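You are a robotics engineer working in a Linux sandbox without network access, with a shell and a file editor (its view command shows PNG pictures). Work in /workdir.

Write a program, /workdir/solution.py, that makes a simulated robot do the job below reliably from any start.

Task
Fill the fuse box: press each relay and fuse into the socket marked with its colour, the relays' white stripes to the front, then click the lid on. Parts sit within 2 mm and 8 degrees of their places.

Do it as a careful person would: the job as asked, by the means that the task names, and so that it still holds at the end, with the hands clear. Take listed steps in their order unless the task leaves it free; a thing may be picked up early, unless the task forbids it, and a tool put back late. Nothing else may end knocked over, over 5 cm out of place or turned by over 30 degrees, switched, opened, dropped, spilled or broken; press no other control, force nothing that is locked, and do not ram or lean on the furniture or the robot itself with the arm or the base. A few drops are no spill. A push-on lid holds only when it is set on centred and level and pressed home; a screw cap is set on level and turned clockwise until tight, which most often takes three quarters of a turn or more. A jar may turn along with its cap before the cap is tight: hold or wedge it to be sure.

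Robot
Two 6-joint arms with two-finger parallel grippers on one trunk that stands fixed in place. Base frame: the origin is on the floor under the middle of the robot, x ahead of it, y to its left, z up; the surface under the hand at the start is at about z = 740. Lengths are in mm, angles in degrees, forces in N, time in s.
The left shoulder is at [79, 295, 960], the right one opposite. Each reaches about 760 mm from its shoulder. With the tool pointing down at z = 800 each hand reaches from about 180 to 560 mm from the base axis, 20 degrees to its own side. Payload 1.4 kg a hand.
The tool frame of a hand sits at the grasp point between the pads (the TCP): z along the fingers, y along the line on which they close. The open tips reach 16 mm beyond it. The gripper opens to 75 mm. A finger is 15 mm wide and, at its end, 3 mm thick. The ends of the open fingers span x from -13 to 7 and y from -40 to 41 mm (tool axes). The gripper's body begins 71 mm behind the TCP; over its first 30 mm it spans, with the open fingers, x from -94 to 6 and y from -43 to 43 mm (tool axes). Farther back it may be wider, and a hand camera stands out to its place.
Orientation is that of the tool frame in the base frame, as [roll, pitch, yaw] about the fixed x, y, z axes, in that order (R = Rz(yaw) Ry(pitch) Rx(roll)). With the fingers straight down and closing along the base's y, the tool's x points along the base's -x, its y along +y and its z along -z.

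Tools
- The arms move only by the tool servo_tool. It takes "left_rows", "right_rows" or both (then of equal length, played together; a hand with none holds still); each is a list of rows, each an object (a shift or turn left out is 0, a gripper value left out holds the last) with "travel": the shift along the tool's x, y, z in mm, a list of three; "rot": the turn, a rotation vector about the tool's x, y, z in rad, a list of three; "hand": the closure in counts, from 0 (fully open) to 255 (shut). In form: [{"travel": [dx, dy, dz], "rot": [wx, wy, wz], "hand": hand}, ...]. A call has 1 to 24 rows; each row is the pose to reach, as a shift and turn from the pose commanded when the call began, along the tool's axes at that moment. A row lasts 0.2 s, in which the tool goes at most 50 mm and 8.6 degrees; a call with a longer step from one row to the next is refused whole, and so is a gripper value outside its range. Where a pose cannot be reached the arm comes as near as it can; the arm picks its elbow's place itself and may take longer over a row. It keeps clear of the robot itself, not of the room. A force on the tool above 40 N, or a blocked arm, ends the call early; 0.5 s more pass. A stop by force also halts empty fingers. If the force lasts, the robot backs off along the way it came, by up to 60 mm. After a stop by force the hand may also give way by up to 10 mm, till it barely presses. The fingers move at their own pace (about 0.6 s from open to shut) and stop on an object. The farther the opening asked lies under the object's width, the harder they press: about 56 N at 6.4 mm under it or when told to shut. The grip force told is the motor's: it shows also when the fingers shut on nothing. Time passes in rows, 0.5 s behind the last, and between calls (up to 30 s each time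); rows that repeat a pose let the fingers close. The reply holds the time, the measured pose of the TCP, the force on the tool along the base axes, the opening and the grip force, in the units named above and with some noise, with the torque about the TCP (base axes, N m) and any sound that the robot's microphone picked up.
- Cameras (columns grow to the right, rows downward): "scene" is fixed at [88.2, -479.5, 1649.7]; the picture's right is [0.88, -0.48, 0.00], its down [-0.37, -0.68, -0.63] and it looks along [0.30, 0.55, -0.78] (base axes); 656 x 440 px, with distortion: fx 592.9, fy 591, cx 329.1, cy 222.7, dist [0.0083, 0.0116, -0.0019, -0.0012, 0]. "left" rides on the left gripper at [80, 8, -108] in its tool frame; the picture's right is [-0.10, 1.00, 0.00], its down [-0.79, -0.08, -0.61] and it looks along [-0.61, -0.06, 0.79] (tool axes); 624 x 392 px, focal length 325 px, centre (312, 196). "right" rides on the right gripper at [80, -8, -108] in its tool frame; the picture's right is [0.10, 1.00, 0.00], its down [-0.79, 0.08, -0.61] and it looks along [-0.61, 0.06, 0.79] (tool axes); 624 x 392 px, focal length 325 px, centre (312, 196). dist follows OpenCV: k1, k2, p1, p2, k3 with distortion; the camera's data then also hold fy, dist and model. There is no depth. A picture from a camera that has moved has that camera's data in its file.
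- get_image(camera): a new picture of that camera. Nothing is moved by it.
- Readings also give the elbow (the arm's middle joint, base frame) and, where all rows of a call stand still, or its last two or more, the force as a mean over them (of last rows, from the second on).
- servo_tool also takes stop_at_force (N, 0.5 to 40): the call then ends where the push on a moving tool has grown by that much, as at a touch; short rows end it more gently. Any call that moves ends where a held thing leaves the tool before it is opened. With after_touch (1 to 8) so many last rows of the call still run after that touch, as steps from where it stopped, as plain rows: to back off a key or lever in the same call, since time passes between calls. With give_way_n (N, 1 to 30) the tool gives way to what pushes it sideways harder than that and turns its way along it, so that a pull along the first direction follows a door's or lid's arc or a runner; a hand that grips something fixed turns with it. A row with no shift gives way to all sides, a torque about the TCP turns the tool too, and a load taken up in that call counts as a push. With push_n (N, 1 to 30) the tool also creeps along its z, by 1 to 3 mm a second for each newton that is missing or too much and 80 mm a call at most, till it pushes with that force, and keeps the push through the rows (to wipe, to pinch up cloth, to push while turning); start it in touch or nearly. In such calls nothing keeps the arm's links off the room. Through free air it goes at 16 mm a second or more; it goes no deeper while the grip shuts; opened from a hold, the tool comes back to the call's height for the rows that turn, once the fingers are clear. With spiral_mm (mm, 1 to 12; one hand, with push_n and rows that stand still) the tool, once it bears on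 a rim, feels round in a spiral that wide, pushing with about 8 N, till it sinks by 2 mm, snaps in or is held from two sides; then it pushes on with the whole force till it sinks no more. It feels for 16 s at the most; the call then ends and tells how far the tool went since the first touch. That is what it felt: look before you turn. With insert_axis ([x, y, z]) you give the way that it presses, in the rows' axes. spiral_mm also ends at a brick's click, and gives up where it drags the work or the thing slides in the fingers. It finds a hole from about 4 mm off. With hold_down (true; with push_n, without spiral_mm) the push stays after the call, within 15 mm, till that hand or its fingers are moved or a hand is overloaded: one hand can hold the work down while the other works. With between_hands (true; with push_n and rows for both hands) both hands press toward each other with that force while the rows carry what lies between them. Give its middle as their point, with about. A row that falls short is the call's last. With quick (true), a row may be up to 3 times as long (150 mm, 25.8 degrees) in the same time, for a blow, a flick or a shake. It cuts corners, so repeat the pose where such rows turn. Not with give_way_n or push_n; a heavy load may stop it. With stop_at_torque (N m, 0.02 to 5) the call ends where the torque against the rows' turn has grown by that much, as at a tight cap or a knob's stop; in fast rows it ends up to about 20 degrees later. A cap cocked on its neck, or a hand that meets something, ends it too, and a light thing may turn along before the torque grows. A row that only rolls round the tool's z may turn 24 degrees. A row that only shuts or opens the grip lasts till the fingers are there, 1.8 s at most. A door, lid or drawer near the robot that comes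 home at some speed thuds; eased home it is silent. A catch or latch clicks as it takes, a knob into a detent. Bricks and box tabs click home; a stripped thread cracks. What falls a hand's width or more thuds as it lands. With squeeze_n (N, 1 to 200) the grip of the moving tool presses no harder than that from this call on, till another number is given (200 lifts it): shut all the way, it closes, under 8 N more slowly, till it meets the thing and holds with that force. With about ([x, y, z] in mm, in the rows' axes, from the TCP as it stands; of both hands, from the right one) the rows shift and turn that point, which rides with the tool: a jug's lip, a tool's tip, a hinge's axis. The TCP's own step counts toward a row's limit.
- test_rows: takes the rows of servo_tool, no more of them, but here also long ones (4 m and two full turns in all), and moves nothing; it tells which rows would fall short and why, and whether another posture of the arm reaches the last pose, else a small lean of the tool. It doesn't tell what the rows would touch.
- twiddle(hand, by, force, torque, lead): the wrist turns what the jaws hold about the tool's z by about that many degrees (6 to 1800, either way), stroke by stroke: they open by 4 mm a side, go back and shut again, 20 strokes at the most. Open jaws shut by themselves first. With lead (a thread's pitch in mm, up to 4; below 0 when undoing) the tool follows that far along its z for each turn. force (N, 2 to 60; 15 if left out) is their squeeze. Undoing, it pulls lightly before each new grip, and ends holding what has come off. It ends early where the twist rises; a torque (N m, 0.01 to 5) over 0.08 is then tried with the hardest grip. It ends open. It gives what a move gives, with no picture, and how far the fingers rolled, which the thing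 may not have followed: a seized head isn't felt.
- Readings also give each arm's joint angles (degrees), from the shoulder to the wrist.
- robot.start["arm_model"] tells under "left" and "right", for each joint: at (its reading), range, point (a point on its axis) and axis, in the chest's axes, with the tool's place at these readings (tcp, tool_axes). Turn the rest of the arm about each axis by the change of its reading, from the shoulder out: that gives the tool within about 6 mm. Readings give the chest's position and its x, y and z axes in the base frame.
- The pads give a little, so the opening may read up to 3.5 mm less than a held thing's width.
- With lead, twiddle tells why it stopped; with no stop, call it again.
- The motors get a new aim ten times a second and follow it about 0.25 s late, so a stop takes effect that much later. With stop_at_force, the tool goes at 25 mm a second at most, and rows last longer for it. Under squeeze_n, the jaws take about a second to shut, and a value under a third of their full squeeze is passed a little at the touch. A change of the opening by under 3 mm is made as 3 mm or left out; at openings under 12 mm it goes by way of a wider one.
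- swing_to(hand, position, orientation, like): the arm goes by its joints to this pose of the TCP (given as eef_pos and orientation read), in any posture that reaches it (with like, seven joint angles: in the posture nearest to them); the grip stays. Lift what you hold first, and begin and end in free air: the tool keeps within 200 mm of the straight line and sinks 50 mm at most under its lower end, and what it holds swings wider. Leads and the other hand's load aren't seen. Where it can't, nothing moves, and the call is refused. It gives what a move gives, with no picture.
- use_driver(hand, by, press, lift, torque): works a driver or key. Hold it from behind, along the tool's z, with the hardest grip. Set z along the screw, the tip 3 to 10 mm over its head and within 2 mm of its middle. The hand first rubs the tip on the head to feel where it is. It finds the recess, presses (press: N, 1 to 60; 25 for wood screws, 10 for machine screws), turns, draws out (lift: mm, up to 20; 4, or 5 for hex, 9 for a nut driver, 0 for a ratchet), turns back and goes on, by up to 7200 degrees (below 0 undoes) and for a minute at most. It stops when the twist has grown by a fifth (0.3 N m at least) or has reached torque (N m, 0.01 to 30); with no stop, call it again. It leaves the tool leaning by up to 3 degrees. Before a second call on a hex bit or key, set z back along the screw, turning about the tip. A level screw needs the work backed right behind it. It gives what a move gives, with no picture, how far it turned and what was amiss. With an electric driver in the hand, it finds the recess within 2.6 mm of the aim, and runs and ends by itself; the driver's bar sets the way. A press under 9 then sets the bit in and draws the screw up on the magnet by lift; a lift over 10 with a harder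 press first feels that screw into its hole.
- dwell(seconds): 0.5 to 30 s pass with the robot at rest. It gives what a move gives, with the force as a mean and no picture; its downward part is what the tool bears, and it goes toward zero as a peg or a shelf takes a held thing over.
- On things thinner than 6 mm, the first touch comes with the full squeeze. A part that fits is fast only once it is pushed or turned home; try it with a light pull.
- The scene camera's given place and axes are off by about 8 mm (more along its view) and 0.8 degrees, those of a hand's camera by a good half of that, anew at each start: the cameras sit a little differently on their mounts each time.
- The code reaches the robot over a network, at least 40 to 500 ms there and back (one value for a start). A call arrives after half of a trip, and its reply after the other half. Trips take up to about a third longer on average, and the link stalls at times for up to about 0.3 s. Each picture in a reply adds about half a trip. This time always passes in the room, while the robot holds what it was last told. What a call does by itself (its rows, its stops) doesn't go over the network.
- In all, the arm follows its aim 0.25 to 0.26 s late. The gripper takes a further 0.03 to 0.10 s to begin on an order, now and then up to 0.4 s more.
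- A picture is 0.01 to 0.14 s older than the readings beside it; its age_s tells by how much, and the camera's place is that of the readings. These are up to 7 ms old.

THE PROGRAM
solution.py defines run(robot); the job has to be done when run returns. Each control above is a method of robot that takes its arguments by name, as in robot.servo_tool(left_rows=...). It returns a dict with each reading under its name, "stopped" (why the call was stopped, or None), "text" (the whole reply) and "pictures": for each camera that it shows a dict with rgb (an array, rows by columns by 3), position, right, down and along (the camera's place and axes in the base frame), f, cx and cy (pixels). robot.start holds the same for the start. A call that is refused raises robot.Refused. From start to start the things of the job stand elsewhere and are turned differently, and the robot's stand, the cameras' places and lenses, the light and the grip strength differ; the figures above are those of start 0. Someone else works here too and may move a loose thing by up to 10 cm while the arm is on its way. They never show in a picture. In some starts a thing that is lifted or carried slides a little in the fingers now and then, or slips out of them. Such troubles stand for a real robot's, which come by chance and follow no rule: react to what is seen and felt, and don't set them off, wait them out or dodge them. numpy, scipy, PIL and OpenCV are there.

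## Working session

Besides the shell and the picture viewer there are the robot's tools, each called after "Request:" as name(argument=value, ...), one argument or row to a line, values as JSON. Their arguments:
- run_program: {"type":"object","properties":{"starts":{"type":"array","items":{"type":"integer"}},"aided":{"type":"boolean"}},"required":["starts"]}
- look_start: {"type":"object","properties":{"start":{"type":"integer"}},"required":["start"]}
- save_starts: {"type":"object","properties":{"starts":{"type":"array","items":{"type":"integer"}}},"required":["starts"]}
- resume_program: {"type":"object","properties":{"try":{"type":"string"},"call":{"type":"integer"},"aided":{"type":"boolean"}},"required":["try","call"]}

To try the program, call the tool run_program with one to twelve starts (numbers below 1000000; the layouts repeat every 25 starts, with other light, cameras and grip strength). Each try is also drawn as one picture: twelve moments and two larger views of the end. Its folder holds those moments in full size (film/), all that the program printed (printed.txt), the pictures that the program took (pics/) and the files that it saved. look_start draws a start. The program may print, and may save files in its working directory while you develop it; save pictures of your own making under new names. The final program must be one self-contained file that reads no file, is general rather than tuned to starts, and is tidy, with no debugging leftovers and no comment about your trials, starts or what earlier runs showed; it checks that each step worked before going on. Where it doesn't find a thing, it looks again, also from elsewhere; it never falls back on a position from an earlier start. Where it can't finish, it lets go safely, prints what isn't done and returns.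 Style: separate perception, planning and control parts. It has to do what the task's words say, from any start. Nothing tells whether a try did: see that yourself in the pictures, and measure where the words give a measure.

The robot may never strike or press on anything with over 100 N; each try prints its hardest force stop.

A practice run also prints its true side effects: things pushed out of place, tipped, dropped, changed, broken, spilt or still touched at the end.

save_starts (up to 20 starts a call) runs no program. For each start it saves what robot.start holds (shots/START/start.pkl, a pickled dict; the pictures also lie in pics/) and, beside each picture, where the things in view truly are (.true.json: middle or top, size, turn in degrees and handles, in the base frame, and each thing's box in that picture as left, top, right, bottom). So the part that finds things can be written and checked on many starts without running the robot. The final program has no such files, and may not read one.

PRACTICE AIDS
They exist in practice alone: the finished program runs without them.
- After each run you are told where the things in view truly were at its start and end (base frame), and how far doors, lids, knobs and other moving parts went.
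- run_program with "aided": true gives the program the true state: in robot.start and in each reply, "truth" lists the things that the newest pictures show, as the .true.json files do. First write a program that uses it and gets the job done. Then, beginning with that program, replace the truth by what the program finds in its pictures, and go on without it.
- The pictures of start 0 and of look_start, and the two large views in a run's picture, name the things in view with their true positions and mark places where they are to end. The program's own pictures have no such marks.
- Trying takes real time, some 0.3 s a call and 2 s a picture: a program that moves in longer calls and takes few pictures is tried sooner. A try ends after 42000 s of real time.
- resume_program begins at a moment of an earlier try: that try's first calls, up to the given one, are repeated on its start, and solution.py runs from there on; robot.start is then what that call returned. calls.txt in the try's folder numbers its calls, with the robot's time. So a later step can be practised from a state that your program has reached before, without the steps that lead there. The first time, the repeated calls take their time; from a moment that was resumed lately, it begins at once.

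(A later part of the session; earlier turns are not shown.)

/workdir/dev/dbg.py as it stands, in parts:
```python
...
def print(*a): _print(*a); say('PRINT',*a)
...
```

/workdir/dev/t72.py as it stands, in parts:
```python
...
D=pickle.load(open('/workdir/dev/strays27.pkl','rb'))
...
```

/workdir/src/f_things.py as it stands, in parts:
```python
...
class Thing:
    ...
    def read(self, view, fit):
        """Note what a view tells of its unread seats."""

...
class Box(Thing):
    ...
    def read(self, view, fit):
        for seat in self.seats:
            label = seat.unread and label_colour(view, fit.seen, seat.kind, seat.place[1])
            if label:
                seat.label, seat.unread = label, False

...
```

```bash
cd /workdir; cat src/m_*.py src/p_*.py src/y_*.py
```

```text
# ======================================================================================
# Control: one arm with its gripper and camera
# ======================================================================================

FULL_GAP = 75.0
TRUNK_FRONT = 180.0


class Setback(Exception):
    """A step didn't work."""


class Slip(Setback):
    """A hand has lost its load near a place."""

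    def __init__(self, load, place):
        super().__init__(f"the {load.name} slipped out of the fingers")
        self.place = place


def rows_between(first, second, pace, turn_pace):
    shift, turn = difference(first, second)
    return max(np.linalg.norm(shift) / pace, np.linalg.norm(turn) / turn_pace, 1e-6)


class Linkage:
    """The arm's joints, to tell which poses it reaches."""
    JOINTS, ELBOW = [0, 1, 3, 4, 5, 6], 2

    def __init__(self, start, side):
        model, chest = start["arm_model"][side], np.array(start["chest position"])
        self.rest, self.limits = np.array(model["at"])[self.JOINTS], np.array(model["range"])[self.JOINTS]
        self.points, self.axes = np.array(model["point"])[self.JOINTS] + chest, unit(np.array(model["axis"])[self.JOINTS])
        self.tool = pose(model["tcp"] + chest, Rotation.from_matrix(np.array(model["tool_axes"]).T).as_matrix())

    def forward(self, angles):
        """The tool's pose and how it changes with each joint."""
        chain, points, axes = np.eye(4), [], []
        turns = turn_about(self.axes * (angles - self.rest)[:, None])
        for point, axis, turn in zip(self.points, self.axes, turns):
            points.append(apply(chain, point))
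            axes.append(chain[:3, :3] @ axis)
            chain = chain @ pose(point - turn @ point, turn)
        tool = chain @ self.tool
        return tool, np.c_[np.radians(np.cross(axes, tool[:3, 3] - points)), axes].T

    def angles(self, goal):
        """Joint angles that reach a pose, or None."""
        angles, scale = self.rest.copy(), np.array([1, 1, 1, 3, 3, 3])
        for _ in range(30):
            tool, jacobian = self.forward(angles)
            error, jacobian = np.concatenate(difference(tool, goal)) * scale, jacobian * scale[:, None]
            if np.linalg.norm(error) < 0.05:
                return angles
            change = np.linalg.solve(jacobian.T @ jacobian + 0.01 * np.eye(6), jacobian.T @ error)
            angles += change * min(1, 25 / np.abs(change).max())
        return None

    def margin(self, goal):
        """Degrees left to the nearest joint limit at a pose; below 0 where it isn't reached.

        It counts less near full stretch, where the elbow's angle buys little reach, and near or far across the trunk.
        """
        angles = self.angles(goal)
        if angles is None:
            return -90.0
        bend = angles[self.ELBOW] - self.limits[self.ELBOW, 0]
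        ahead = min((x - TRUNK_FRONT for x, y, _ in apply(goal, HAND_CORNERS) if abs(y) < 440), default=90)
        across = -goal[1, 3] * np.sign(self.points[0, 1])
        return min(*(angles - self.limits[:, 0]), *(self.limits[:, 1] - angles),
                   bend ** 2 / 42, 3 * ahead, (230 - across) / 2)

    def sweep(self, first, second):
        """Poses on the joints' own way from one pose to another, none lower than these."""
        start, end = self.angles(first), self.angles(second)
        if start is None or end is None:
            return []
        poses = [self.forward(start + share * (end - start))[0] for share in np.linspace(0, 1, 7)[1:-1]]
        return [raised(tool, min(first[2, 3], second[2, 3])) for tool in poses]


class Arm:
    """Poses here are believed ones: the readings, turned about the wrist by the sag seen in pictures."""

    def __init__(self, robot, side):
        self.robot, self.side = robot, side
        self.linkage = Linkage(robot.start, side)
        self.sag, self.load, self.clicked = 2.0 * Y, None, False
        self.take(robot.start)
        self.trim()
        picture = robot.start["pictures"][side]
        self.balance = colour_balance(picture)
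        view = View(picture, self.balance)
        self.told_mount, self.mount_fits = inverse(self.read) @ view.told, []
        self.calibrate(view)

    def calibrate(self, view):
        """Find the camera's place on the hand; the best of the first few pictures counts."""
        self.mount_fits.append(fit_fingers(view, self.told_mount, self.gap))
        self.mount = inverse(best_of(self.mount_fits).seen)

    def take(self, reply):
        self.reply = reply
        self.clicked |= any(word in str(reply.get("heard")) for word in ("snap", "click"))
        turn = Rotation.from_euler("xyz", reply[self.side + "_orientation"], degrees=True).as_matrix()
        self.read = pose(reply[self.side + "_eef_pos"], turn)
        self.gap, self.force = reply[self.side + "_finger_gap"], np.array(reply[self.side + "_ft_force"])

    def heading(self, tool):
        """The turn about the vertical from the base's x to the arm's plane."""
        out = apply(tool, WRIST) - self.linkage.points[0]
        return turn_about(Z * np.degrees(np.arctan2(out[1], out[0])))

    def sagged(self, tool, sign):
        wrist, turn = apply(tool, WRIST), turn_about(sign * self.heading(tool) @ self.sag)
        return pose(wrist - turn @ wrist, turn) @ tool

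    @property
    def tool(self):
        return self.sagged(self.read, 1)

    @property
    def goal(self):
        return self.sagged(self.aim, 1)

    @property
    def camera(self):
        return self.tool @ self.mount

    def margin(self, goal):
        return self.linkage.margin(self.sagged(goal, -1))

    def level_by(self, seen):
        """Learn the sag from the seen pose of a thing that is known to be level."""
        for _ in range(2):
            up = (self.camera @ seen)[:3, 2]
            self.sag += self.heading(self.read).T @ np.degrees(np.cross(up, Z))

    def look(self):
        """A view from the hand, with the hand and its load masked."""
        view = View(self.robot.get_image(camera=self.side)["pictures"][self.side], self.balance)
        if len(self.mount_fits) < 4 and self.gap > FULL_GAP - 2:
            self.calibrate(view)
        cover_hand(view, self.mount, self.gap)
        if self.load:
            self.load.track(self, view)
        return view

    def trim(self):
        """Take the command's present lead over the readings as the one to keep."""
        self.aim = self.read

    def play(self, goals, gap=None, **options):
        """Go through poses, a row each, or more where one would be too long; true if nothing stopped the arm."""
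        corners, poses = [self.aim] + [self.sagged(goal, -1) for goal in goals], []
        for last, corner in zip(corners, corners[1:]):
            count = int(rows_between(last, corner, 48, 8.2)) + 1
            poses += [between(last, corner, (row + 1) / count) for row in range(count)]
        for first in range(0, len(poses), 24):
            batch = poses[first:first + 24]
            steps = [inverse(self.aim) @ row for row in batch]
            rows = [{"travel": step[:3, 3].tolist(), "rot": np.radians(turn_vector(step)).tolist()} for step in steps]
            if gap is not None:
                for row in rows:
                    row["hand"] = int(round(np.clip(254 * (1 - gap / FULL_GAP), 0, 255))) if gap else 255
            self.take(self.robot.servo_tool(**{self.side + "_rows": rows}, **options))
            self.aim = pose(batch[-1][:3, 3], turn_about(turn_vector(batch[-1])))
            stopped = self.reply["stopped"] or "out of reach" in self.reply["text"]
            if stopped:
                self.trim()
            if self.load and (self.gap < self.load.width - 4 or "left the tool" in str(stopped)):
                lost, self.load = self.load, None
                raise Slip(lost, self.tool[:3, 3])
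            if stopped:
                return False
        return True

    def move(self, *goals, pace=35.0, gap=None, settle=1, **options):
        """Go in straight lines through the goals, at most pace mm a row, and ease into the last."""
        corners = [self.goal, *goals]
        lengths = [rows_between(last, corner, pace, 6.5) for last, corner in zip(corners, corners[1:])]
        marks = np.r_[0, np.cumsum(lengths)]
        count = int(np.ceil(marks[-1])) + 2
        speeds = np.minimum(np.minimum(0.5 * np.arange(1, count + 1), 0.25 * 2.0 ** np.arange(count)[::-1]), 1)
        poses = []
        for way in np.cumsum(speeds) / speeds.sum() * marks[-1]:
            leg = min(np.searchsorted(marks, way), len(lengths)) - 1
            poses.append(between(corners[leg], corners[leg + 1], (way - marks[leg]) / lengths[leg]))
        return self.play(poses + poses[-1:] * settle, gap, **options)

    def grip(self, gap, **options):
        return self.play([self.goal] * 2, gap, **options)


# ======================================================================================
# Control: the steps of the job
# ======================================================================================

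# A way to work pins into their holes: the part's tilt, how far it is drawn forward,
# how deep it is pressed meanwhile, and the ends of a sweep from side to side before that.
Entry = namedtuple("Entry", "tilt draw depth sweep")
AIMED, SWEPT = Entry(11.0, 7.0, 2.0, [0]), Entry(5.0, 5.0, 3.0, [0, -4, 4, -2, 0])
ENTRIES = [(AIMED, 2), (AIMED, 2), (SWEPT, 1.5), (SWEPT, 3.5), (AIMED, 3.5), (SWEPT, -0.5), (SWEPT, 1.5), (AIMED, 0.5),
           (SWEPT, 5), (SWEPT, -2), (SWEPT, 1.5)]


class Worker:
    def __init__(self, robot):
        self.robot, self.arms = robot, [Arm(robot, "left"), Arm(robot, "right")]
        self.box, self.holders, self.lid = Box(), [Holder(Relay), Holder(Fuse)], Lid()
        self.things = [self.box, *self.holders, self.lid]
        self.stray, self.left_at, self.effort = None, None, Counter()

    def holder_of(self, kind):
        return next(holder for holder in self.holders if holder.kind is kind)

    # Moving and looking

    def travel(self, arm, goal, gap=None, height=TRAVEL_Z):
        """Rise, cross over everything and come down to the goal, with the other hand out of the way."""
        for other in self.arms:
            if other is not arm and hands_meet(other.goal, goal):
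                self.park(other)
        shift, turn = difference(arm.goal, goal)
        up, over = raised(arm.goal, height), raised(goal, height)
        if np.linalg.norm(turn) > 50:
            way = [up, *arm.linkage.sweep(up, over), over]
        else:
            way = [up, over] if np.linalg.norm(shift[:2]) > 12 or np.linalg.norm(turn) > 15 else []
        if not arm.move(*way, goal, gap=gap) and np.linalg.norm((arm.tool - goal)[:3, 3]) > 15:
            raise Setback(f"the {arm.side} hand was stopped on its way")

    def park(self, arm):
        rest = hand_pose((340, 430 if arm.side == "left" else -430, 930), 0, 10)
        if np.linalg.norm((arm.goal - rest)[:3, 3]) > 30:
            up = raised(arm.goal, TRAVEL_Z)
            arm.move(up, *arm.linkage.sweep(up, rest), rest)

    def nearest_arms(self, point):
        return self.arms if point[1] > 0 else self.arms[::-1]

    def look_at(self, arm, target, distance=300.0):
        """A view of a point; None where the arm can't get one."""
        tool = viewpoint(arm, target, distance)
        if tool is None:
            return None
        self.travel(arm, tool, gap=FULL_GAP)
        return arm.look()

    def find(self, thing, arms=None, whole=True, distance=300.0):
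        """Look for a thing from one place after another, till it is found and, if wanted, read in whole."""
        for arm in arms or self.nearest_arms(thing.latest[:3, 3]):
            found, targets = False, search_targets(arm, thing.pose(arm)[:3, 3])
            while targets:
                target = targets.pop(0)
                view = self.look_at(arm, target, distance)
                fit = view and thing.sight(arm, view, span=160 + np.linalg.norm(target - thing.pose(arm)[:3, 3]))
                if fit:
                    thing.read(view, fit)
                    if thing.known or not whole:
                        return
                    if not found:
                        found, targets = True, search_targets(arm, thing.pose(arm)[:3, 3])
        raise Setback(f"the {thing.name} wasn't found")

    def survey(self):
        """Find and read whatever isn't known yet, or no longer."""
        for arm in self.arms:
            if arm.side not in self.box.sightings:
                self.find(self.box, [arm], whole=False)
        for thing in (self.box, *self.holders):
            needed = thing is self.box or any(seat.holds for seat in thing.seats)
            if not thing.known or (thing.lost and needed):
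                self.find(thing)

    def read_again(self, kind):
        """Read the colours of a kind's labels and parts anew, each time from closer by."""
        self.effort[kind] += 1
        for thing in (self.box, self.holder_of(kind)):
            for seat in thing.seats:
                seat.unread = seat.kind is kind and not seat.done
            self.find(thing, distance=300.0 - 35 * self.effort[kind])

    # Taking hold and letting go

    def close_in(self, arm, thing, tool, gap):
        """Come to just above a pose that is given in a thing's frame, looking twice on the way; gives that pose."""
        thing.attend(arm)
        for height in (60, 26):
            before = thing.pose(arm) @ tool
            self.travel(arm, shifted(before, Z * height), gap=gap)
            if not thing.sight(arm, arm.look()):
                raise Setback(f"the {thing.name} isn't where it was")
            arm.trim()
            if np.linalg.norm((thing.pose(arm) @ tool - before)[:3, 3]) > height / 2.5:
                raise Setback(f"the {thing.name} has moved")
        return thing.pose(arm) @ tool

    def take(self, arm, thing, local, grasp, width):
        """Grip what sits at local in a thing. Gives its pose in the tool frame, or None where the fingers missed it."""
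        goal = self.close_in(arm, thing, local @ grasp, min(width + 16, FULL_GAP))
        if arm.move(goal, pace=12) and arm.tool[2, 3] - goal[2, 3] < 6:
            arm.grip(0)
            if abs(arm.gap - width + 1) < 3:
                return inverse(arm.tool) @ thing.pose(arm) @ local
        self.let_go(arm, width)
        return None

    def lift(self, arm, load):
        arm.load = load
        arm.move(shifted(arm.goal, Z * 22), pace=9, settle=0)

    def let_go(self, arm, width):
        arm.load, self.left_at = None, arm.tool[:3, 3]
        arm.grip(min(width + 15, FULL_GAP))
        arm.move(shifted(arm.goal, Z * 45), pace=14)

    def set_down(self, arm, place, height=TRAVEL_Z):
        """Lower the load till it bears on the bench at a place, and let go."""
        tool = arm.load.tool_for(place)
        self.travel(arm, shifted(tool, Z * 20), height=height)
        arm.trim()
        arm.move(shifted(tool, -Z * 5), pace=5)
        self.let_go(arm, arm.load.width)

    def free_hands(self):
        """Lay down what a failed step has left in a hand: the lid at its place, a part on a free spot of the bench."""
        for arm in self.arms:
            if isinstance(arm.load, HeldPart):
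                held = arm.tool @ arm.load.grip
                self.set_down(arm, shifted(resting(arm.load.kind, held[:3, :3]), Obstacles(self.things).free_spot(held[1, 3])))
            elif arm.load:
                self.set_down(arm, self.lid.pose(arm), LID_TRAVEL_Z)

    # Working at the box

    def line_up(self, arm, thing):
        """See the load and a thing in one picture, so that the next move sets one right to the other."""
        if not any(thing.sight(arm, arm.look(), span=span) for span in (40, 130)):
            raise Setback(f"the {thing.name} doesn't show")
        arm.trim()

    def held_in(self, arm, thing):
        """The load's pose in a thing's frame, while it bears on that thing."""
        fit = thing.fit(arm, arm.look(), span=0)
        return inverse(fit.seen) @ inverse(arm.mount) @ arm.load.grip if fit else None

    def press(self, arm, travel):
        """Push straight down, harder and harder, on something that is travel short of home, till it clicks."""
        home = shifted(arm.goal, Z * (arm.tool[2, 3] - arm.goal[2, 3] - travel))
        for depth in range(12, 48, 5):
            if arm.clicked or not arm.move(shifted(home, -Z * depth), pace=4, settle=0) or arm.force[2] > 33:
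                break
        arm.move(home, pace=8, settle=0)
        return arm.clicked

    # Relays and fuses

    def feel_pins(self, arm, socket):
        """Learn how deep the load sits in the fingers by setting its pins down beside their holes."""
        pins, before = socket.kind.pins, arm.goal
        above, down = (arm.load.tool_for(socket.pose(arm, pins + rise) @ pose(4.5 * Y)) for rise in (8, -5))
        arm.move(above, pace=8)
        self.line_up(arm, socket.thing)
        arm.move(down, pace=3)
        place = self.held_in(arm, socket.thing)
        if place is not None:
            arm.load.grip = arm.load.grip @ pose(Z * (pins - place[2, 3]))
        arm.move(before, pace=8, settle=0)

    def try_entry(self, arm, socket, entry, behind, lead):
        """Set the front pins down behind their holes, then draw them in while the part comes upright.

        lead is how far the command runs ahead of the part during the draw. Gives the part's pose in the socket.
        """
        toe = pose((-0.4 * socket.kind.length, 0, -socket.kind.pins))

        def tool(depth, side=0.0, drawn=0.0, slant=1.0):
            shift = toe[:3, 3] * X + (*((behind, side) + drawn * lead), -depth)
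            return arm.load.tool_for(socket.pose(arm, 0) @ pose(shift, turn_about(-Y * slant * entry.tilt)) @ inverse(toe))

        arm.move(tool(-20), tool(-8), pace=8)
        self.line_up(arm, socket.thing)
        arm.clicked = False
        sides = [side for first, last in zip(entry.sweep, entry.sweep[1:])
                 for side in np.linspace(first, last, int(abs(last - first) / 1.2) + 2)[1:]]
        shares, depth = (0.2, 0.4, 0.6, 0.8, 1, 1), entry.depth
        arm.play([tool(step) for step in (-6, -4, -2, 0, depth / 2, depth)]
                 + [tool(depth, side) for side in sides] + [tool(depth, 0, share) for share in shares]
                 + [tool(depth + (5 - depth) * share, 0, 1 - 0.55 * share ** 2, 1 - 1.125 * share) for share in shares]
                 + [tool(6, 0, 0.35, 0)] * 2)
        place = self.held_in(arm, socket.thing)
        return place if place is None else inverse(socket.local(0)) @ place

    def insert(self, arm, socket, home):
        """Get the held part's pins into a seat and, if it is to go home, press it till it clicks."""
        socket.thing.attend(arm)
        self.travel(arm, arm.load.tool_for(socket.pose(arm, socket.kind.pins + 26)))
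        self.line_up(arm, socket.thing)
        entries = [(entry, behind) for entry, behind in ENTRIES if arm.load.tracked or entry is SWEPT]
        if socket.label and not arm.load.tracked:
            self.feel_pins(arm, socket)
        # The arm is softest across its own plane, so a straight draw needs a sideways lead.
        heading = yaw_of(arm.heading(arm.tool)) - yaw_of(socket.pose(arm))
        way = -np.array([1, np.tan(np.radians(np.clip(heading - 12 * np.sign(heading), -45, 45)))])
        correction = np.zeros(2)
        for entry, behind in entries:
            place = self.try_entry(arm, socket, entry, behind, entry.draw * way + correction)
            off, rise = (np.zeros(2), socket.kind.pins) if place is None else (place[:2, 3], place[2, 3])
            pressing = home and arm.load.clearance > 1
            if rise < 9.8 or (pressing and rise < 10.7 and np.linalg.norm(off) < 1.3):
                socket.rise, socket.fast = rise, pressing and self.press(arm, rise)
                if socket.fast or not pressing:
                    return
            else:
                correction = np.clip(correction - 0.6 * off, -3, 3)
            arm.move(raised(arm.goal, arm.load.tool_for(socket.pose(arm, socket.kind.pins + 6))[2, 3]), pace=5, settle=0)
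        raise Setback(f"the {arm.load.name} doesn't go into {socket}")

    def check_seat(self, arm, socket):
        """Measure how far the part in a socket stands above home; it is fast if it clicked and is down."""
        view = arm.look()
        fit = socket.thing.sight(arm, view, span=40, without=socket)
        part = fit and best_of(Fit(view, socket.kind.pieces(socket.holds), fit.seen @ socket.local(rise),
                                   (0.6, 0.6, 2, 1.5, 1.5, 1.5), reaches=(5, 3, 2)) for rise in (0, 4, LOOSE_RISE))
        if part and part.support > 0.55:
            socket.rise = max((inverse(fit.seen) @ part.seen)[2, 3], 0)
            socket.fast &= socket.rise < 4
        if socket.fast:
            socket.rise = 0.0

    def seat(self, arm, socket, home=False):
        self.insert(arm, socket, home)
        socket.holds = arm.load.colour
        self.let_go(arm, arm.load.width)
        self.check_seat(arm, socket)

    def carry(self, carry):
        arm, source, socket = carry.arm, carry.source, carry.socket
        kind, colour = source.kind, source.holds
        grip = self.take(arm, source.thing, source.local(), grasp_of(kind, carry.lean), kind.width)
        source.holds, source.rise, source.fast = None, 0.0, False
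        try:
            if grip is None:
                raise Setback(f"the fingers missed the {colour} {kind.name}")
            self.lift(arm, HeldPart(kind, colour, kind.width, grip))
            self.seat(arm, socket, home=colour == socket.label)
        except Setback:
            if arm.load:
                self.seat(arm, source)
            elif source.thing is not self.box:
                source.unread = True  # The part may still be in its slot, or have fallen back in.
            raise

    # Parts that have fallen

    def find_stray(self, kind, colour):
        """Look over the bench for a part that is in no seat, and take a closer look at whatever may be it."""
        seated = [apply(thing.latest, (*seat.place, 0)) for thing in self.things for seat in thing.seats if seat.holds]
        checked = []
        for target in bench_targets(self.holder_of(kind).latest[:3, 3] if self.left_at is None else self.left_at):
            arm = self.nearest_arms(target)[0]
            view = self.look_at(arm, target)
            for spot in stray_spots(arm, view, kind, colour, self.things) if view else ():
                if spot[0] > 730 or abs(spot[1]) > 600 or any(np.linalg.norm(spot - other) < 25 for other in checked):
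                    continue
                checked.append(spot)
                arm = self.nearest_arms(spot)[0]
                view = self.look_at(arm, spot, 200)
                spots = stray_spots(arm, view, kind, colour, self.things) if view else []
                spot = min(spots, key=lambda other: np.linalg.norm(other - spot), default=None)
                stray = spots and identify(arm, view, kind, colour, spot)
                if stray and all(np.linalg.norm((stray.latest[:3, 3] - place)[:2]) > 12 for place in seated):
                    stray.keep(arm, stray.latest)
                    stray.lost = False
                    return stray
        return None

    def drag(self, arm, stray, tool, shift):
        """Draw a part that no grip fits into the open, with the shut fingertips on top of it."""
        goal = shifted(self.close_in(arm, stray, tool, 40), -Z * 6)
        stray.lost = True
        arm.grip(0)
        arm.move(goal, pace=8)
        arm.move(shifted(goal, shift), pace=8)
        self.let_go(arm, 0)

    def recover(self, kind, colour):
        """Bring a missing part one move nearer to a seat."""
        self.effort[kind, colour] += 1
        if self.lid.lost:
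            self.find(self.lid)
        if not self.stray or self.stray.lost or (self.stray.kind, self.stray.colour) != (kind, colour):
            self.stray = self.find_stray(kind, colour)
        stray, obstacles = self.stray, Obstacles(self.things)
        move = stray and Regrasp(self.arms, sum((thing.seats for thing in self.things), []), obstacles, stray).first_move
        drag = stray and not move and plan_drag(self.arms, obstacles, stray)
        if move:
            arm, grasp, width, end = move
            grip = self.take(arm, stray, stray.local, grasp, width)
            stray.lost = True
            if grip is None:
                raise Setback(f"the fingers missed the {stray.name}")
            self.lift(arm, HeldPart(kind, colour, width, grip))
            if isinstance(end, Seat):
                self.seat(arm, end)
            else:
                self.set_down(arm, end)
        elif drag:
            self.drag(drag[0], stray, *drag[1:])
        else:
            self.effort[kind, colour] += 6
            self.stray = None
            for seat in self.holder_of(kind).seats:
                seat.unread = True
            raise Setback(f"the {colour} {kind.name} " + ("is out of reach" if stray else "wasn't found"))

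    # The lid

    def close_lid(self):
        self.find(self.lid)
        arm, grasp = plan_lid(self.arms, self.box, self.lid)
        grip = self.take(arm, self.lid, np.eye(4), grasp, HANDLE[1])
        if grip is None:
            raise Setback("the fingers missed the lid's handle")
        self.lift(arm, Load("lid", lid_pieces(), HANDLE[1], grip))

        def tool(above):
            return arm.load.tool_for(shifted(self.box.pose(arm) @ LID_HOME, Z * above))

        rim = LID_HEIGHT - LID_HOME[2, 3]
        self.box.attend(arm)
        self.travel(arm, tool(rim + 36), height=LID_TRAVEL_Z)
        self.line_up(arm, self.box)
        for _ in range(4):
            arm.move(tool(rim + 8), pace=10)
            self.line_up(arm, self.box)
            arm.clicked = False
            arm.move(tool(0), pace=3)
            place = self.held_in(arm, self.box)
            centred = place is not None and np.abs((place - LID_HOME)[:3, 3]).max() < 5
            if (arm.clicked or centred) and self.press(arm, 1.5):
                self.lid.fast = True
                self.let_go(arm, HANDLE[1])
                return
        raise Setback("the lid doesn't click on")

    # The whole job

    def step(self):
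        """Do the next thing that the job needs; false where there is nothing more that can be done."""
        self.free_hands()
        if self.lid.fast:
            return False
        self.survey()
        missing, spare = count_parts(self.box, self.holders)
        misread = [kind for kind, _ in missing if kind in dict(spare) and self.effort[kind] < 3]
        carry = plan_next(self.arms, self.box, self.holders)
        sought = [part for part in missing if self.effort[part] < (7 if carry else 24)]
        if misread:
            self.read_again(misread[0])
        elif sought:
            self.recover(*sought[0])
        elif carry:
            self.carry(carry)
        elif all(seat.done for seat in self.box.seats):
            self.close_lid()
        else:
            return False
        return True

    def withdraw(self):
        self.free_hands()
        for arm in self.arms:
            self.park(arm)

    def undone(self):
        """What is left of the job, in words."""
        sockets = [f"{seat} isn't filled" for seat in self.box.seats if not seat.done]
        return sockets + ([] if self.lid.fast else ["the lid isn't on"])


MOST_STEPS, MOST_SETBACKS_IN_A_ROW = 120, 12


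def attempt(worker, action):
    """The result of an action; None after a setback."""
    try:
        return action()
    except (Setback, worker.robot.Refused) as setback:
        print(f"Setback: {setback}.")
        if isinstance(setback, Slip):
            worker.left_at = setback.place
        return None


def run(robot):
    worker, setbacks = Worker(robot), 0
    for _ in range(MOST_STEPS):
        going = attempt(worker, worker.step)
        setbacks = setbacks + 1 if going is None else 0
        if going is False or setbacks == MOST_SETBACKS_IN_A_ROW:
            break
    attempt(worker, worker.withdraw)
    undone = worker.undone()
    print("Not done: " + "; ".join(undone) + "." if undone else "All relays and fuses are in and the lid is on.")
```

```bash
cd /workdir; for f in dev/dbg.py dev/z_slip.py dev/z_data.py dev/t72.py dev/t73.py dev/t77.py dev/lib.py dev/dig.py; do echo "#### $f"; cat $f; done
```

```text
#### dev/dbg.py


# ---- dev instrumentation
import pickle, time, traceback
np.set_printoptions(suppress=True,precision=2,linewidth=200)
LOG=[]; RB=[None]
class Rec:
    def __init__(s,robot): s.r=robot; s.start=robot.start; s.Refused=robot.Refused; s.last=robot.start; s.truth=robot.start.get('truth'); s.n=0
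    def __getattr__(s,name):
        def call(**kw):
            r=getattr(s.r,name)(**kw); s.n+=1
            q=r
            if name=='get_image':
                q=dict(r); q['pictures']={c:{**p,'rgb':cv2.imencode('.png',p['rgb'])[1]} for c,p in r['pictures'].items()}
            LOG.append(dict(name=name,kw=kw,r=q,last=s.last,n=s.n))
            if name=='get_image': s.truth=r.get('truth')
            elif name!='test_rows':
                s.last=r
                x=[l for l in r['text'].split('\n') if not l.startswith(('left_','right_','chest','time_s','left joints','right joints','stops so'))]
                if x: say('REPLY',x)
            return r
        return call
def P6(T): return np.r_[T[:3,3],turn_vector(T)]
TRACE=open('trace.txt','w')
_print=print
def say(*a): _print(f'[{RB[0].n} {RB[0].last["time_s"]:.0f}s]',*a,flush=True,file=TRACE)
def print(*a): _print(*a); say('PRINT',*a)
def hook(owner,name,after=None,before=None):
    isdict=isinstance(owner,dict); old=owner[name] if isdict else getattr(owner,name)
    def new(*a,**k):
        if before: before(*a,**k)
        r=old(*a,**k)
        if after: after(r,*a,**k)
        return r
    if isdict: owner[name]=new
    else: setattr(owner,name,new)
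def mark(**k):
    if LOG: LOG[-1].setdefault('marks',[]).append(k)
def _sight(f,t,arm,view,**k):
    say('  see',t.name,arm.side,*((P6(t.latest),'sup %.2f'%f.support,f.count,'sag',arm.sag[:2]) if f else ('NONE',)))
    mark(what='sight',name=t.name,seen=f and f.seen,mount=arm.mount,camera=arm.camera,gap=arm.gap,seats=[(s.holds,s.rise) for s in t.seats])
hook(Thing,'sight',_sight)
def _track(f,l,arm,view):
    say('  held',P6(inverse(l.first)@l.grip),'sup %.2f'%f.support,f.count)
    mark(what='track',first=l.first,grip=l.grip,mount=arm.mount,colour=l.pieces[0].colour,width=l.width)
hook(Load,'track',_track)
hook(Arm,'calibrate',lambda r,a,v: say('  mount',a.side,P6(inverse(a.told_mount)@inverse(a.mount_fits[-1].seen))[:3],'%.2f'%a.mount_fits[-1].support))
hook(Worker,'find',lambda r,w,t,*a,**k: say('FOUND',t.name,[s.label or s.holds for s in t.seats]))
hook(Worker,'carry',before=lambda w,c: say('CARRY',c.arm.side,c.source.holds,'from',c.source.thing.name,c.source.place,'to',c.socket,'lean',c.lean,'room %.0f'%c.room))
hook(Worker,'held_in',lambda r,w,a,t: say('  inbox',None if r is None else P6(r),'F',a.force,'lead',(a.aim-a.read)[:3,3]))
hook(Worker,'take',lambda r,w,a,t,lo,g,*x,**k: say('  took',None if r is None else P6(g@r),'gap',a.gap))
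hook(Worker,'press',lambda r,w,a,h: say('  pressed',r,[(e['n'],e['r'][a.side+'_ft_force'][2]) for e in LOG[-8:] if e['name']=='servo_tool']))
hook(Worker,'check_seat',lambda r,w,a,s: say('  seat',s,'(%s)'%s.label,s.holds,'rise %.1f'%s.rise,s.fast))
hook(Worker,'try_entry',lambda r,w,a,s,e,o,l: say('ENTRY',s.kind.name,a.side,'swept' if e is SWEPT else 'aimed',o,l,None if r is None else P6(r)))
hook(Worker,'feel_pins',lambda r,w,a,s: say('FELT',P6(inverse(a.load.first)@a.load.grip)))
hook(Worker,'read_again',before=lambda w,k: say('READ AGAIN',k.name))
def _true(name): return [(t['centre'],t['yaw'],t['tilt']) for t in RB[0].truth or [] if t['name']==name and (t['tilt']>20 or not 763<t['centre'][2]<790)]
hook(Worker,'find_stray',lambda r,w,k,c: say('STRAY',c,k.name,r and (P6(r.latest),'pins',-(r.latest@r.local)[:3,2]),_true(c+' '+k.name)))
hook(globals(),'identify',lambda r,a,v,k,c,sp: say('  identify',sp,r and P6(r.latest)))
def _desc(t):
    f=np.cross(t[:3,1],Z); return 'yaw %.0f lean %.0f'%(np.degrees(np.arctan2(f[1],f[0])),np.degrees(np.arcsin(t[:3,2]@unit(f))))
def _regrasp(r,R,arms,seats,O,st):
    m=R.first_move
    say('REGRASP',m and (m[0].side,m[2],_desc(st.latest@st.local@m[1]),'->',str(m[3]) if isinstance(m[3],Seat) else (m[3][:3,3],-m[3][:3,2],_desc(m[3]@m[1])),R.worth))
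hook(Regrasp,'__init__',_regrasp)
hook(Worker,'drag',before=lambda w,a,st,t,sh: say('DRAG',a.side,_desc(st.latest@t),sh))
_run=run
def run(robot):
    RB[0]=Rec(robot); t0=time.process_time()
    try: _run(RB[0])
    except Exception: say('CRASH',traceback.format_exc()); _print('CRASH')
    finally:
        say('END cpu %.0f'%(time.process_time()-t0),'pictures',sum(e['name']=='get_image' for e in LOG))
        pickle.dump(LOG,open('log.pkl','wb'))
#### dev/z_slip.py

# experiment: lose parts on the way, as in a slip
import random
DROP=dict(go=False,rows=None,left=0,rng=None,kinds=(Relay,Fuse),chance=1.0,arm=None,every=False)
class Slippy:
    def __init__(s,arm): s.arm=arm; s.r=arm.robot
    def __getattr__(s,n): return getattr(s.r,n)
    def servo_tool(s,**kw):
        arm=s.arm; key=arm.side+'_rows'; rows=kw[key]
        if DROP['rows'] is None or not arm.load: return s.r.servo_tool(**kw)
        k=DROP['rows']
        if k>=len(rows): DROP['rows']-=len(rows); return s.r.servo_tool(**kw)
        DROP['rows']=None; load,arm.load=arm.load,None; rows=rows[:k+3]
        for r in rows[k:]: r['hand']=int(254*(1-min(load.width+8,75)/75))
        arm.take(s.r.servo_tool(**{key:rows})); arm.trim(); say('DROP',load.name,'row',k,arm.tool[:3,3])
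        arm.grip(0); raise Slip(load,arm.tool[:3,3])
_init=Worker.__init__
def init(w,robot):
    _init(w,robot); DROP['rng']=random.Random(int(robot.start['left_eef_pos'][0]*10)+DROP.get('seed',0))
    for a in w.arms: a.robot=Slippy(a)
Worker.__init__=init
_carry=Worker.carry
def carry(w,c):
    go=(DROP['every'] or c.source.thing is not w.box) and DROP['left']>0 and c.source.kind in DROP['kinds'] and DROP['rng'].random()<DROP['chance']
    DROP['rows']=DROP['rng'].randint(3,18) if go else None; DROP['left']-=go
    DROP['name']=f'{c.source.holds} {c.source.kind.name}'; DROP['from']=c.source.pose(c.arm)[:3,3]
    try: _carry(w,c)
    finally: DROP['rows']=None
Worker.carry=carry
#### dev/z_data.py

DROP.update(left=8,chance=0.55)
def _run(robot):
    w=Worker(robot); w.survey(); w.find(w.lid); rng=DROP['rng']; seen=[]
    for n in range(24):
        try:
            w.free_hands(); w.survey(); c=plan_next(w.arms,w.box,w.holders)
            if not c or DROP['left']==0: break
            w.carry(c)
        except Slip as e:
            name=DROP['name']; mid=(DROP['from']+e.place)/2; mid[2]=BENCH_Z
            def look(target,d):
                arm=w.nearest_arms(target)[0]
                try: v=w.look_at(arm,target,d)
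                except Setback as e: print(e); return
                if v is None: say('no viewpoint',d,target); return
                mark(what='stray',camera=arm.camera,mount=arm.mount,gap=arm.gap,balance=arm.balance,d=d,name=name,side=arm.side,target=target,
                     things=[(t.name,t.pose(arm),[(s.holds,s.rise) for s in t.seats]) for t in w.things])
            look(mid,300)
            seats=[apply(t.latest,(*s.place,0)) for t in w.things for s in t.seats if s.holds]
            cand=[t for t in RB[0].truth if t['name']==name and all(np.linalg.norm((np.array(t['centre'])-p)[:2])>20 or t['tilt']>20 for p in seats) and all(np.linalg.norm(np.array(t['centre'])-p)>4 for p in seen)]
            if not cand: say('  not in view',name); continue
            t=min(cand,key=lambda t:np.linalg.norm(np.array(t['centre'])-mid)); p=np.array(t['centre']); seen.append(p); say('  true',t['name'],t['centre'],t['yaw'],t['tilt'])
            mark(what='answer',t=t)
            for d in (300,200):
                look(p-Z*12+np.array([rng.uniform(-1,1),rng.uniform(-1,1),0])*(60 if d==300 else 10),d); mark(what='answer',t=t)
        except Setback as e: print(e)
#### dev/t72.py
exec(open('/workdir/dev/lib.py').read())
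class A: pass
def build():
    out=[]
    for d in sorted(glob.glob('/workdir/runs/027_start*')):
        L=load_log(os.path.basename(d))
        for e in L:
            ms=e.get('marks',[]); m=[x for x in ms if x['what']=='stray']; a=[x for x in ms if x['what']=='answer']
            if m: out.append(dict(run=os.path.basename(d),n=e['n'],pic=list(e['r']['pictures'].values())[0],truth=e['r']['truth'],t=a[0]['t'] if a else None,**m[0]))
    pickle.dump(out,open('/workdir/dev/strays27.pkl','wb'))
if not os.path.exists('/workdir/dev/strays27.pkl'): build()
D=pickle.load(open('/workdir/dev/strays27.pkl','rb'))
def setup(o):
    v=View(o['pic'],o['balance']); cover_hand(v,o['mount'],o['gap'])
    a=A(); a.camera=o['camera']; a.side=o['side']; a.sag=np.zeros(3)
    ths=[Box(),Holder(Relay),Holder(Fuse),Lid()]
    for t,(n,p,seats) in zip(ths,o['things']):
        t.keep(a,p)
        for s,(h,r) in zip(t.seats,seats): s.holds,s.rise=h,r
    colour,k=o['name'].split(); return v,a,ths,(Relay if k=='relay' else Fuse),colour
def crop(o,v,w=70):
    c=v.pixels(apply(inverse(o['camera']),np.array(o['t']['centre']))[None])[0].astype(int); c=np.clip(c,w,(624-w,392-w))
    return (c[0]-w,c[1]-w,c[0]+w,c[1]+w)
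if __name__=='__main__' and sys.argv[0].endswith('t72.py'):
    ims=[];labs=[]
    for i,o in enumerate(D):
        if o['d']==200 and o['t']:
            v=setup(o)[0]; x=crop(o,v,80); ims.append(overlay(v,[],1,x)); labs.append(f"{i} {o['name'][:9]} t{o['t']['tilt']}")
    montage(ims,8,'a',labs); print(len(ims))
#### dev/t73.py
exec(open('/workdir/dev/t72.py').read().split("if __name__")[0])
def inslot(t): return t['tilt']<10 and 763<t['centre'][2]<769
ims=[];labs=[];nf=[];miss=0;tot=0
for i,o in enumerate(D):
    if not o['t'] or inslot(o['t']): continue
    v,a,ths,kind,colour=setup(o); sc=Scan(a,v,ths); sp=[s for s in sc.spots(kind,colour) if s[0]<730]
    c=np.array(o['t']['centre']); others=[np.array(t['centre']) for t in o['truth'] if t['name'].endswith(('relay','fuse'))]
    d=[np.linalg.norm((s-c)[:2]) for s in sp]; false=[s for s in sp if min(np.linalg.norm((s-x)[:2]) for x in others+[c])>30]
    tot+=1; nf.append(len(false)); best=sp[int(np.argmin(d))] if sp else None
    level=c[2]-(19 if o['t']['tilt'] in(0,180) else 14) if kind is Relay else c[2]-4
    bad=not d or min(d)>27 or abs(best[2]-level)>14
    if bad or false:
        print(i,o['name'],o['d'],'tilt',o['t']['tilt'],c,'MISS' if bad else '',best,'false',[tuple(s.round().astype(int).tolist()) for s in false])
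    if bad:
        miss+=1; im=overlay(v,[],1); im[sc.pixels(colour)>0]//=2; im[...,2][sc.pixels(colour)>0]+=120
        x=crop(o,v,130); ims.append(im[x[1]:x[3],x[0]:x[2]]); labs.append(f"{i} {o['name']}")
print(tot,'miss',miss,'false/view',np.mean(nf))
if ims: montage(ims,5,'a',labs)
#### dev/t77.py
import glob,re,numpy as np,collections
np.set_printoptions(suppress=True,precision=1,linewidth=200)
n=0
for d in sorted(glob.glob('/workdir/runs/02[0-9]_*/trace.txt')):
    G=collections.defaultdict(list)
    for l in open(d):
        m=re.match(r'\[(\d+) \d+s\]\s+see (fuse box|relay holder|fuse holder) (left|right) \[(.*?)\] sup (\S+) (\d+) sag \[(.*?)\]',l)
        if m: G[m[2],m[3]].append([int(m[1]),*map(float,m[4].split()[:3]),*map(float,m[7].split()),float(m[5]),int(m[6])])
    for k,v in G.items():
        v=np.array(v); n+=len(v); med=np.median(v,0); off=v-med
        for a,o in zip(v,off):
            if np.linalg.norm(o[1:4])>16 or abs(o[5])>2.4: print(d.split('/')[3],k,int(a[0]),o[1:6],a[6:])
print(n)
#### dev/lib.py
import glob, pickle, json, sys, time, os
for _f in sorted(glob.glob('/workdir/src/[a-y]_*.py')): exec(compile(open(_f).read(),_f,'exec'))
np.set_printoptions(suppress=True,precision=2,linewidth=200)
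def start(s): return pickle.load(open(f'/workdir/shots/{s}/start.pkl','rb'))
def truth(s):
    d={}
    for c in ['scene','left','right']:
        for t in json.load(open(f'/workdir/shots/{s}/pics/000_{c}.true.json'))['things']: d[(t['name'],tuple(t['centre']))]=t
    return list(d.values())
def overlay(view,fits,sc=2,crop=None,gamma=1):
    im=(255*(np.clip(view.rgb,0,255)/255)**gamma).astype(np.uint8)[:,:,::-1].copy()
    im=cv2.resize(im,None,fx=sc,fy=sc,interpolation=cv2.INTER_CUBIC)
    cov=cv2.resize(view.covered,None,fx=sc,fy=sc,interpolation=cv2.INTER_NEAREST)
    cs,_=cv2.findContours(cov,cv2.RETR_LIST,cv2.CHAIN_APPROX_NONE); cv2.drawContours(im,cs,-1,(255,128,0),1)
    for f in fits:
        if f is None or not f.count: continue
        px=view.pixels(apply(f.seen,f.edges.points))
        for p,ok in zip(px,f.found):
            cv2.circle(im,tuple(np.round(((p+.5)*sc-.5)*16).astype(int).tolist()),int(16*max(.7,sc/4)),(0,255,0) if ok else (0,0,255),-1,cv2.LINE_AA,4)
    if crop: im=im[crop[1]*sc:crop[3]*sc,crop[0]*sc:crop[2]*sc]
    return im
def montage(ims,cols,name='a',labels=None):
    h=max(i.shape[0] for i in ims); w=max(i.shape[1] for i in ims)
    ims=[np.pad(i,((0,h-i.shape[0]),(0,w-i.shape[1]),(0,0))) for i in ims]
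    for i,l in zip(ims,labels or []): cv2.putText(i,str(l),(4,16),0,.55,(0,255,255),2)
    while len(ims)%cols: ims.append(np.zeros_like(ims[0]))
    cv2.imwrite(f'/workdir/view/{name}.png',np.vstack([np.hstack(ims[i:i+cols]) for i in range(0,len(ims),cols)]))
def readpose(r,side): return pose(r[side+'_eef_pos'],Rotation.from_euler('xyz',r[side+'_orientation'],degrees=True).as_matrix())
COL={Relay:['grey','grey','black','purple','black'],Fuse:['yellow','yellow','green','green','orange','orange','red','blue']}
def mounts(S):
    M={};B={}
    for side in ('left','right'):
        B[side]=colour_balance(S['pictures'][side])
        v=View(S['pictures'][side],B[side]); nom=inverse(readpose(S,side))@v.told
        M[side]=inverse(fit_fingers(v,nom,75).seen)
    return M,B
def load_log(run):
    L=pickle.load(open((glob.glob(f"/workdir/runs/{run}/log.pkl") or glob.glob(f"/workdir/runs/{run}*/log.pkl"))[0],'rb'))
    for e in L:
        if e['name']=='get_image':
            for p in e['r']['pictures'].values():
                if p['rgb'].ndim<3: p['rgb']=cv2.imdecode(p['rgb'],1)
    return L
class FakeRobot:
    def __init__(s,S): s.start=S
def P6(T): return np.r_[T[:3,3],turn_vector(T)]
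#### dev/dig.py
import sys,re,glob
for d in sorted(sum((glob.glob(f'/workdir/runs/{a}*') for a in sys.argv[1:]),[])):
    print('=====',d); n=0; tries=[]; k=0; prev=None
    for l in open(d+'/trace.txt'):
        l=l.rstrip(); body=re.sub(r'^\[\d+ \d+s\] *','',l)
        nums=lambda: [float(x) for x in re.findall(r'-?\d+\.?\d*(?:e-?\d+)?',body)]
        show=False
        if body.startswith('CARRY'):
            if k: tries.append(k)
            k=0; last=l
        elif body.startswith('ENTRY'): k+=1
        elif body.startswith('inbox'): show='None' in body
        elif body.startswith('held'):
            v=nums(); show=abs(v[2])>3 or abs(v[4])>4.5 or abs(v[0])>3.5 or v[6]<0.6
        elif body.startswith('see'): show='NONE' in body or float(body.split('sup ')[1][:4])<0.7
        elif body.startswith('seat'): 
            w=body.split(); r=float(w[-2]); show= w[-1]!='True' and not (6<r<10.5 and body.split('(')[1].split(')')[0]!=w[-4])
        elif body.startswith('pressed'): show='True' not in body
        elif body.startswith('REPLY'): show=body!="REPLY ['heard: snap']"
        elif body.startswith('took'): v=nums(); show='None' in body or max(map(abs,v[:3]))>2.6
        elif body.startswith('mount'): show=False
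        elif body.startswith('FOUND'): show=not any(x in body for x in ("['grey', 'black', 'purple', 'black', 'grey', 'orange', 'yellow', 'blue', 'green', 'red', 'yellow', 'orange', 'green']","['grey', 'grey', 'black', 'purple', 'black']","['yellow', 'yellow', 'green', 'green', 'orange', 'orange', 'red', 'blue']","lid []"))
        else: show=True
        if show and body!=prev: print(l[:230]); prev=body
    print('entries',tries+[k])
```

```bash
cd /workdir; cat > dev/t80.py <<'EOF'
exec(open('/workdir/dev/t72.py').read().split("if __name__")[0])
def inslot(t): return t['tilt']<10 and 763<t['centre'][2]<769
for i,o in enumerate(D):
    if o['t'] and o['d']==200: print(i,o['run'],o['name'],o['t']['centre'],'yaw',o['t']['yaw'],'tilt',o['t']['tilt'],'slot' if inslot(o['t']) else '')
print(D[1]['t'])
EOF
python dev/t80.py; python dev/t72.py
```

```text
2 027_start10 black relay [555.0, 119.0, 795.0] yaw -90.0 tilt 0 
5 027_start10 purple relay [358.0, 324.0, 767.0] yaw -60.0 tilt 0 slot
7 027_start10 green fuse [318.0, -230.0, 765.0] yaw -85.0 tilt 0 slot
10 027_start10 green fuse [438.0, -131.0, 744.0] yaw -123.0 tilt 90 
13 027_start10 yellow fuse [508.0, -197.0, 744.0] yaw 87.0 tilt 90 
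16 027_start10 orange fuse [368.0, -134.0, 765.0] yaw -85.0 tilt 0 slot
19 027_start11 black relay [431.0, 253.0, 767.0] yaw -86.0 tilt 0 slot
22 027_start11 purple relay [540.0, 53.0, 795.0] yaw -89.0 tilt 0 
25 027_start11 orange fuse [499.0, -2.0, 780.0] yaw -94.0 tilt 90 
28 027_start11 yellow fuse [526.0, -124.0, 760.0] yaw -90.0 tilt 133 
31 027_start11 blue fuse [598.0, -221.0, 744.0] yaw 170.0 tilt 90 
34 027_start14 grey relay [418.0, 222.0, 767.0] yaw -64.0 tilt 0 slot
37 027_start14 black relay [482.0, -63.0, 790.0] yaw -77.0 tilt 90 
40 027_start14 purple relay [555.0, 21.0, 795.0] yaw -90.0 tilt 0 
43 027_start14 yellow fuse [498.0, -92.0, 780.0] yaw 92.0 tilt 90 
46 027_start14 yellow fuse [496.0, -127.0, 781.0] yaw -69.0 tilt 76 
49 027_start14 red fuse [536.0, -406.0, 765.0] yaw -112.0 tilt 0 slot
52 027_start14 green fuse [395.0, -167.0, 744.0] yaw -140.0 tilt 90 
55 027_start5 grey relay [552.0, 18.0, 794.0] yaw -88.0 tilt 6 
58 027_start5 grey relay [337.0, 332.0, 767.0] yaw -59.0 tilt 0 slot
61 027_start5 black relay [553.0, 196.0, 754.0] yaw 36.0 tilt 90 
64 027_start5 purple relay [398.0, 324.0, 767.0] yaw -69.0 tilt 0 slot
67 027_start5 yellow fuse [495.0, -80.0, 780.0] yaw -95.0 tilt 90 
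70 027_start5 blue fuse [385.0, -267.0, 764.0] yaw 122.0 tilt 90 
73 027_start5 green fuse [341.0, -230.0, 764.0] yaw 168.0 tilt 90 
76 027_start6 grey relay [384.0, 64.0, 759.0] yaw 67.0 tilt 180 
79 027_start6 black relay [346.0, 143.0, 767.0] yaw -106.0 tilt 0 slot
82 027_start6 green fuse [592.0, -183.0, 744.0] yaw -77.0 tilt 90 
85 027_start6 red fuse [368.0, -236.0, 765.0] yaw -102.0 tilt 0 slot
90 027_start8 black relay [366.0, 154.0, 754.0] yaw -54.0 tilt 90 
93 027_start8 black relay [496.0, 8.0, 790.0] yaw -88.0 tilt 90 
96 027_start8 purple relay [525.0, 65.0, 790.0] yaw 180.0 tilt 90 
99 027_start8 orange fuse [479.0, -228.0, 765.0] yaw -86.0 tilt 0 slot
102 027_start8 orange fuse [483.0, -274.0, 765.0] yaw -86.0 tilt 0 slot
105 027_start8 yellow fuse [427.0, -118.0, 744.0] yaw -172.0 tilt 90 
108 027_start8 blue fuse [491.0, -365.0, 765.0] yaw -85.0 tilt 0 slot
111 027_start8 green fuse [429.0, -324.0, 765.0] yaw -86.0 tilt 0 slot
{'name': 'black relay', 'centre': [555.0, 119.0, 795.0], 'size': [28.0, 28.0, 38.0], 'yaw': -90.0, 'tilt': 0, 'foot_top_z': [776.0, 813.0]}
37
```

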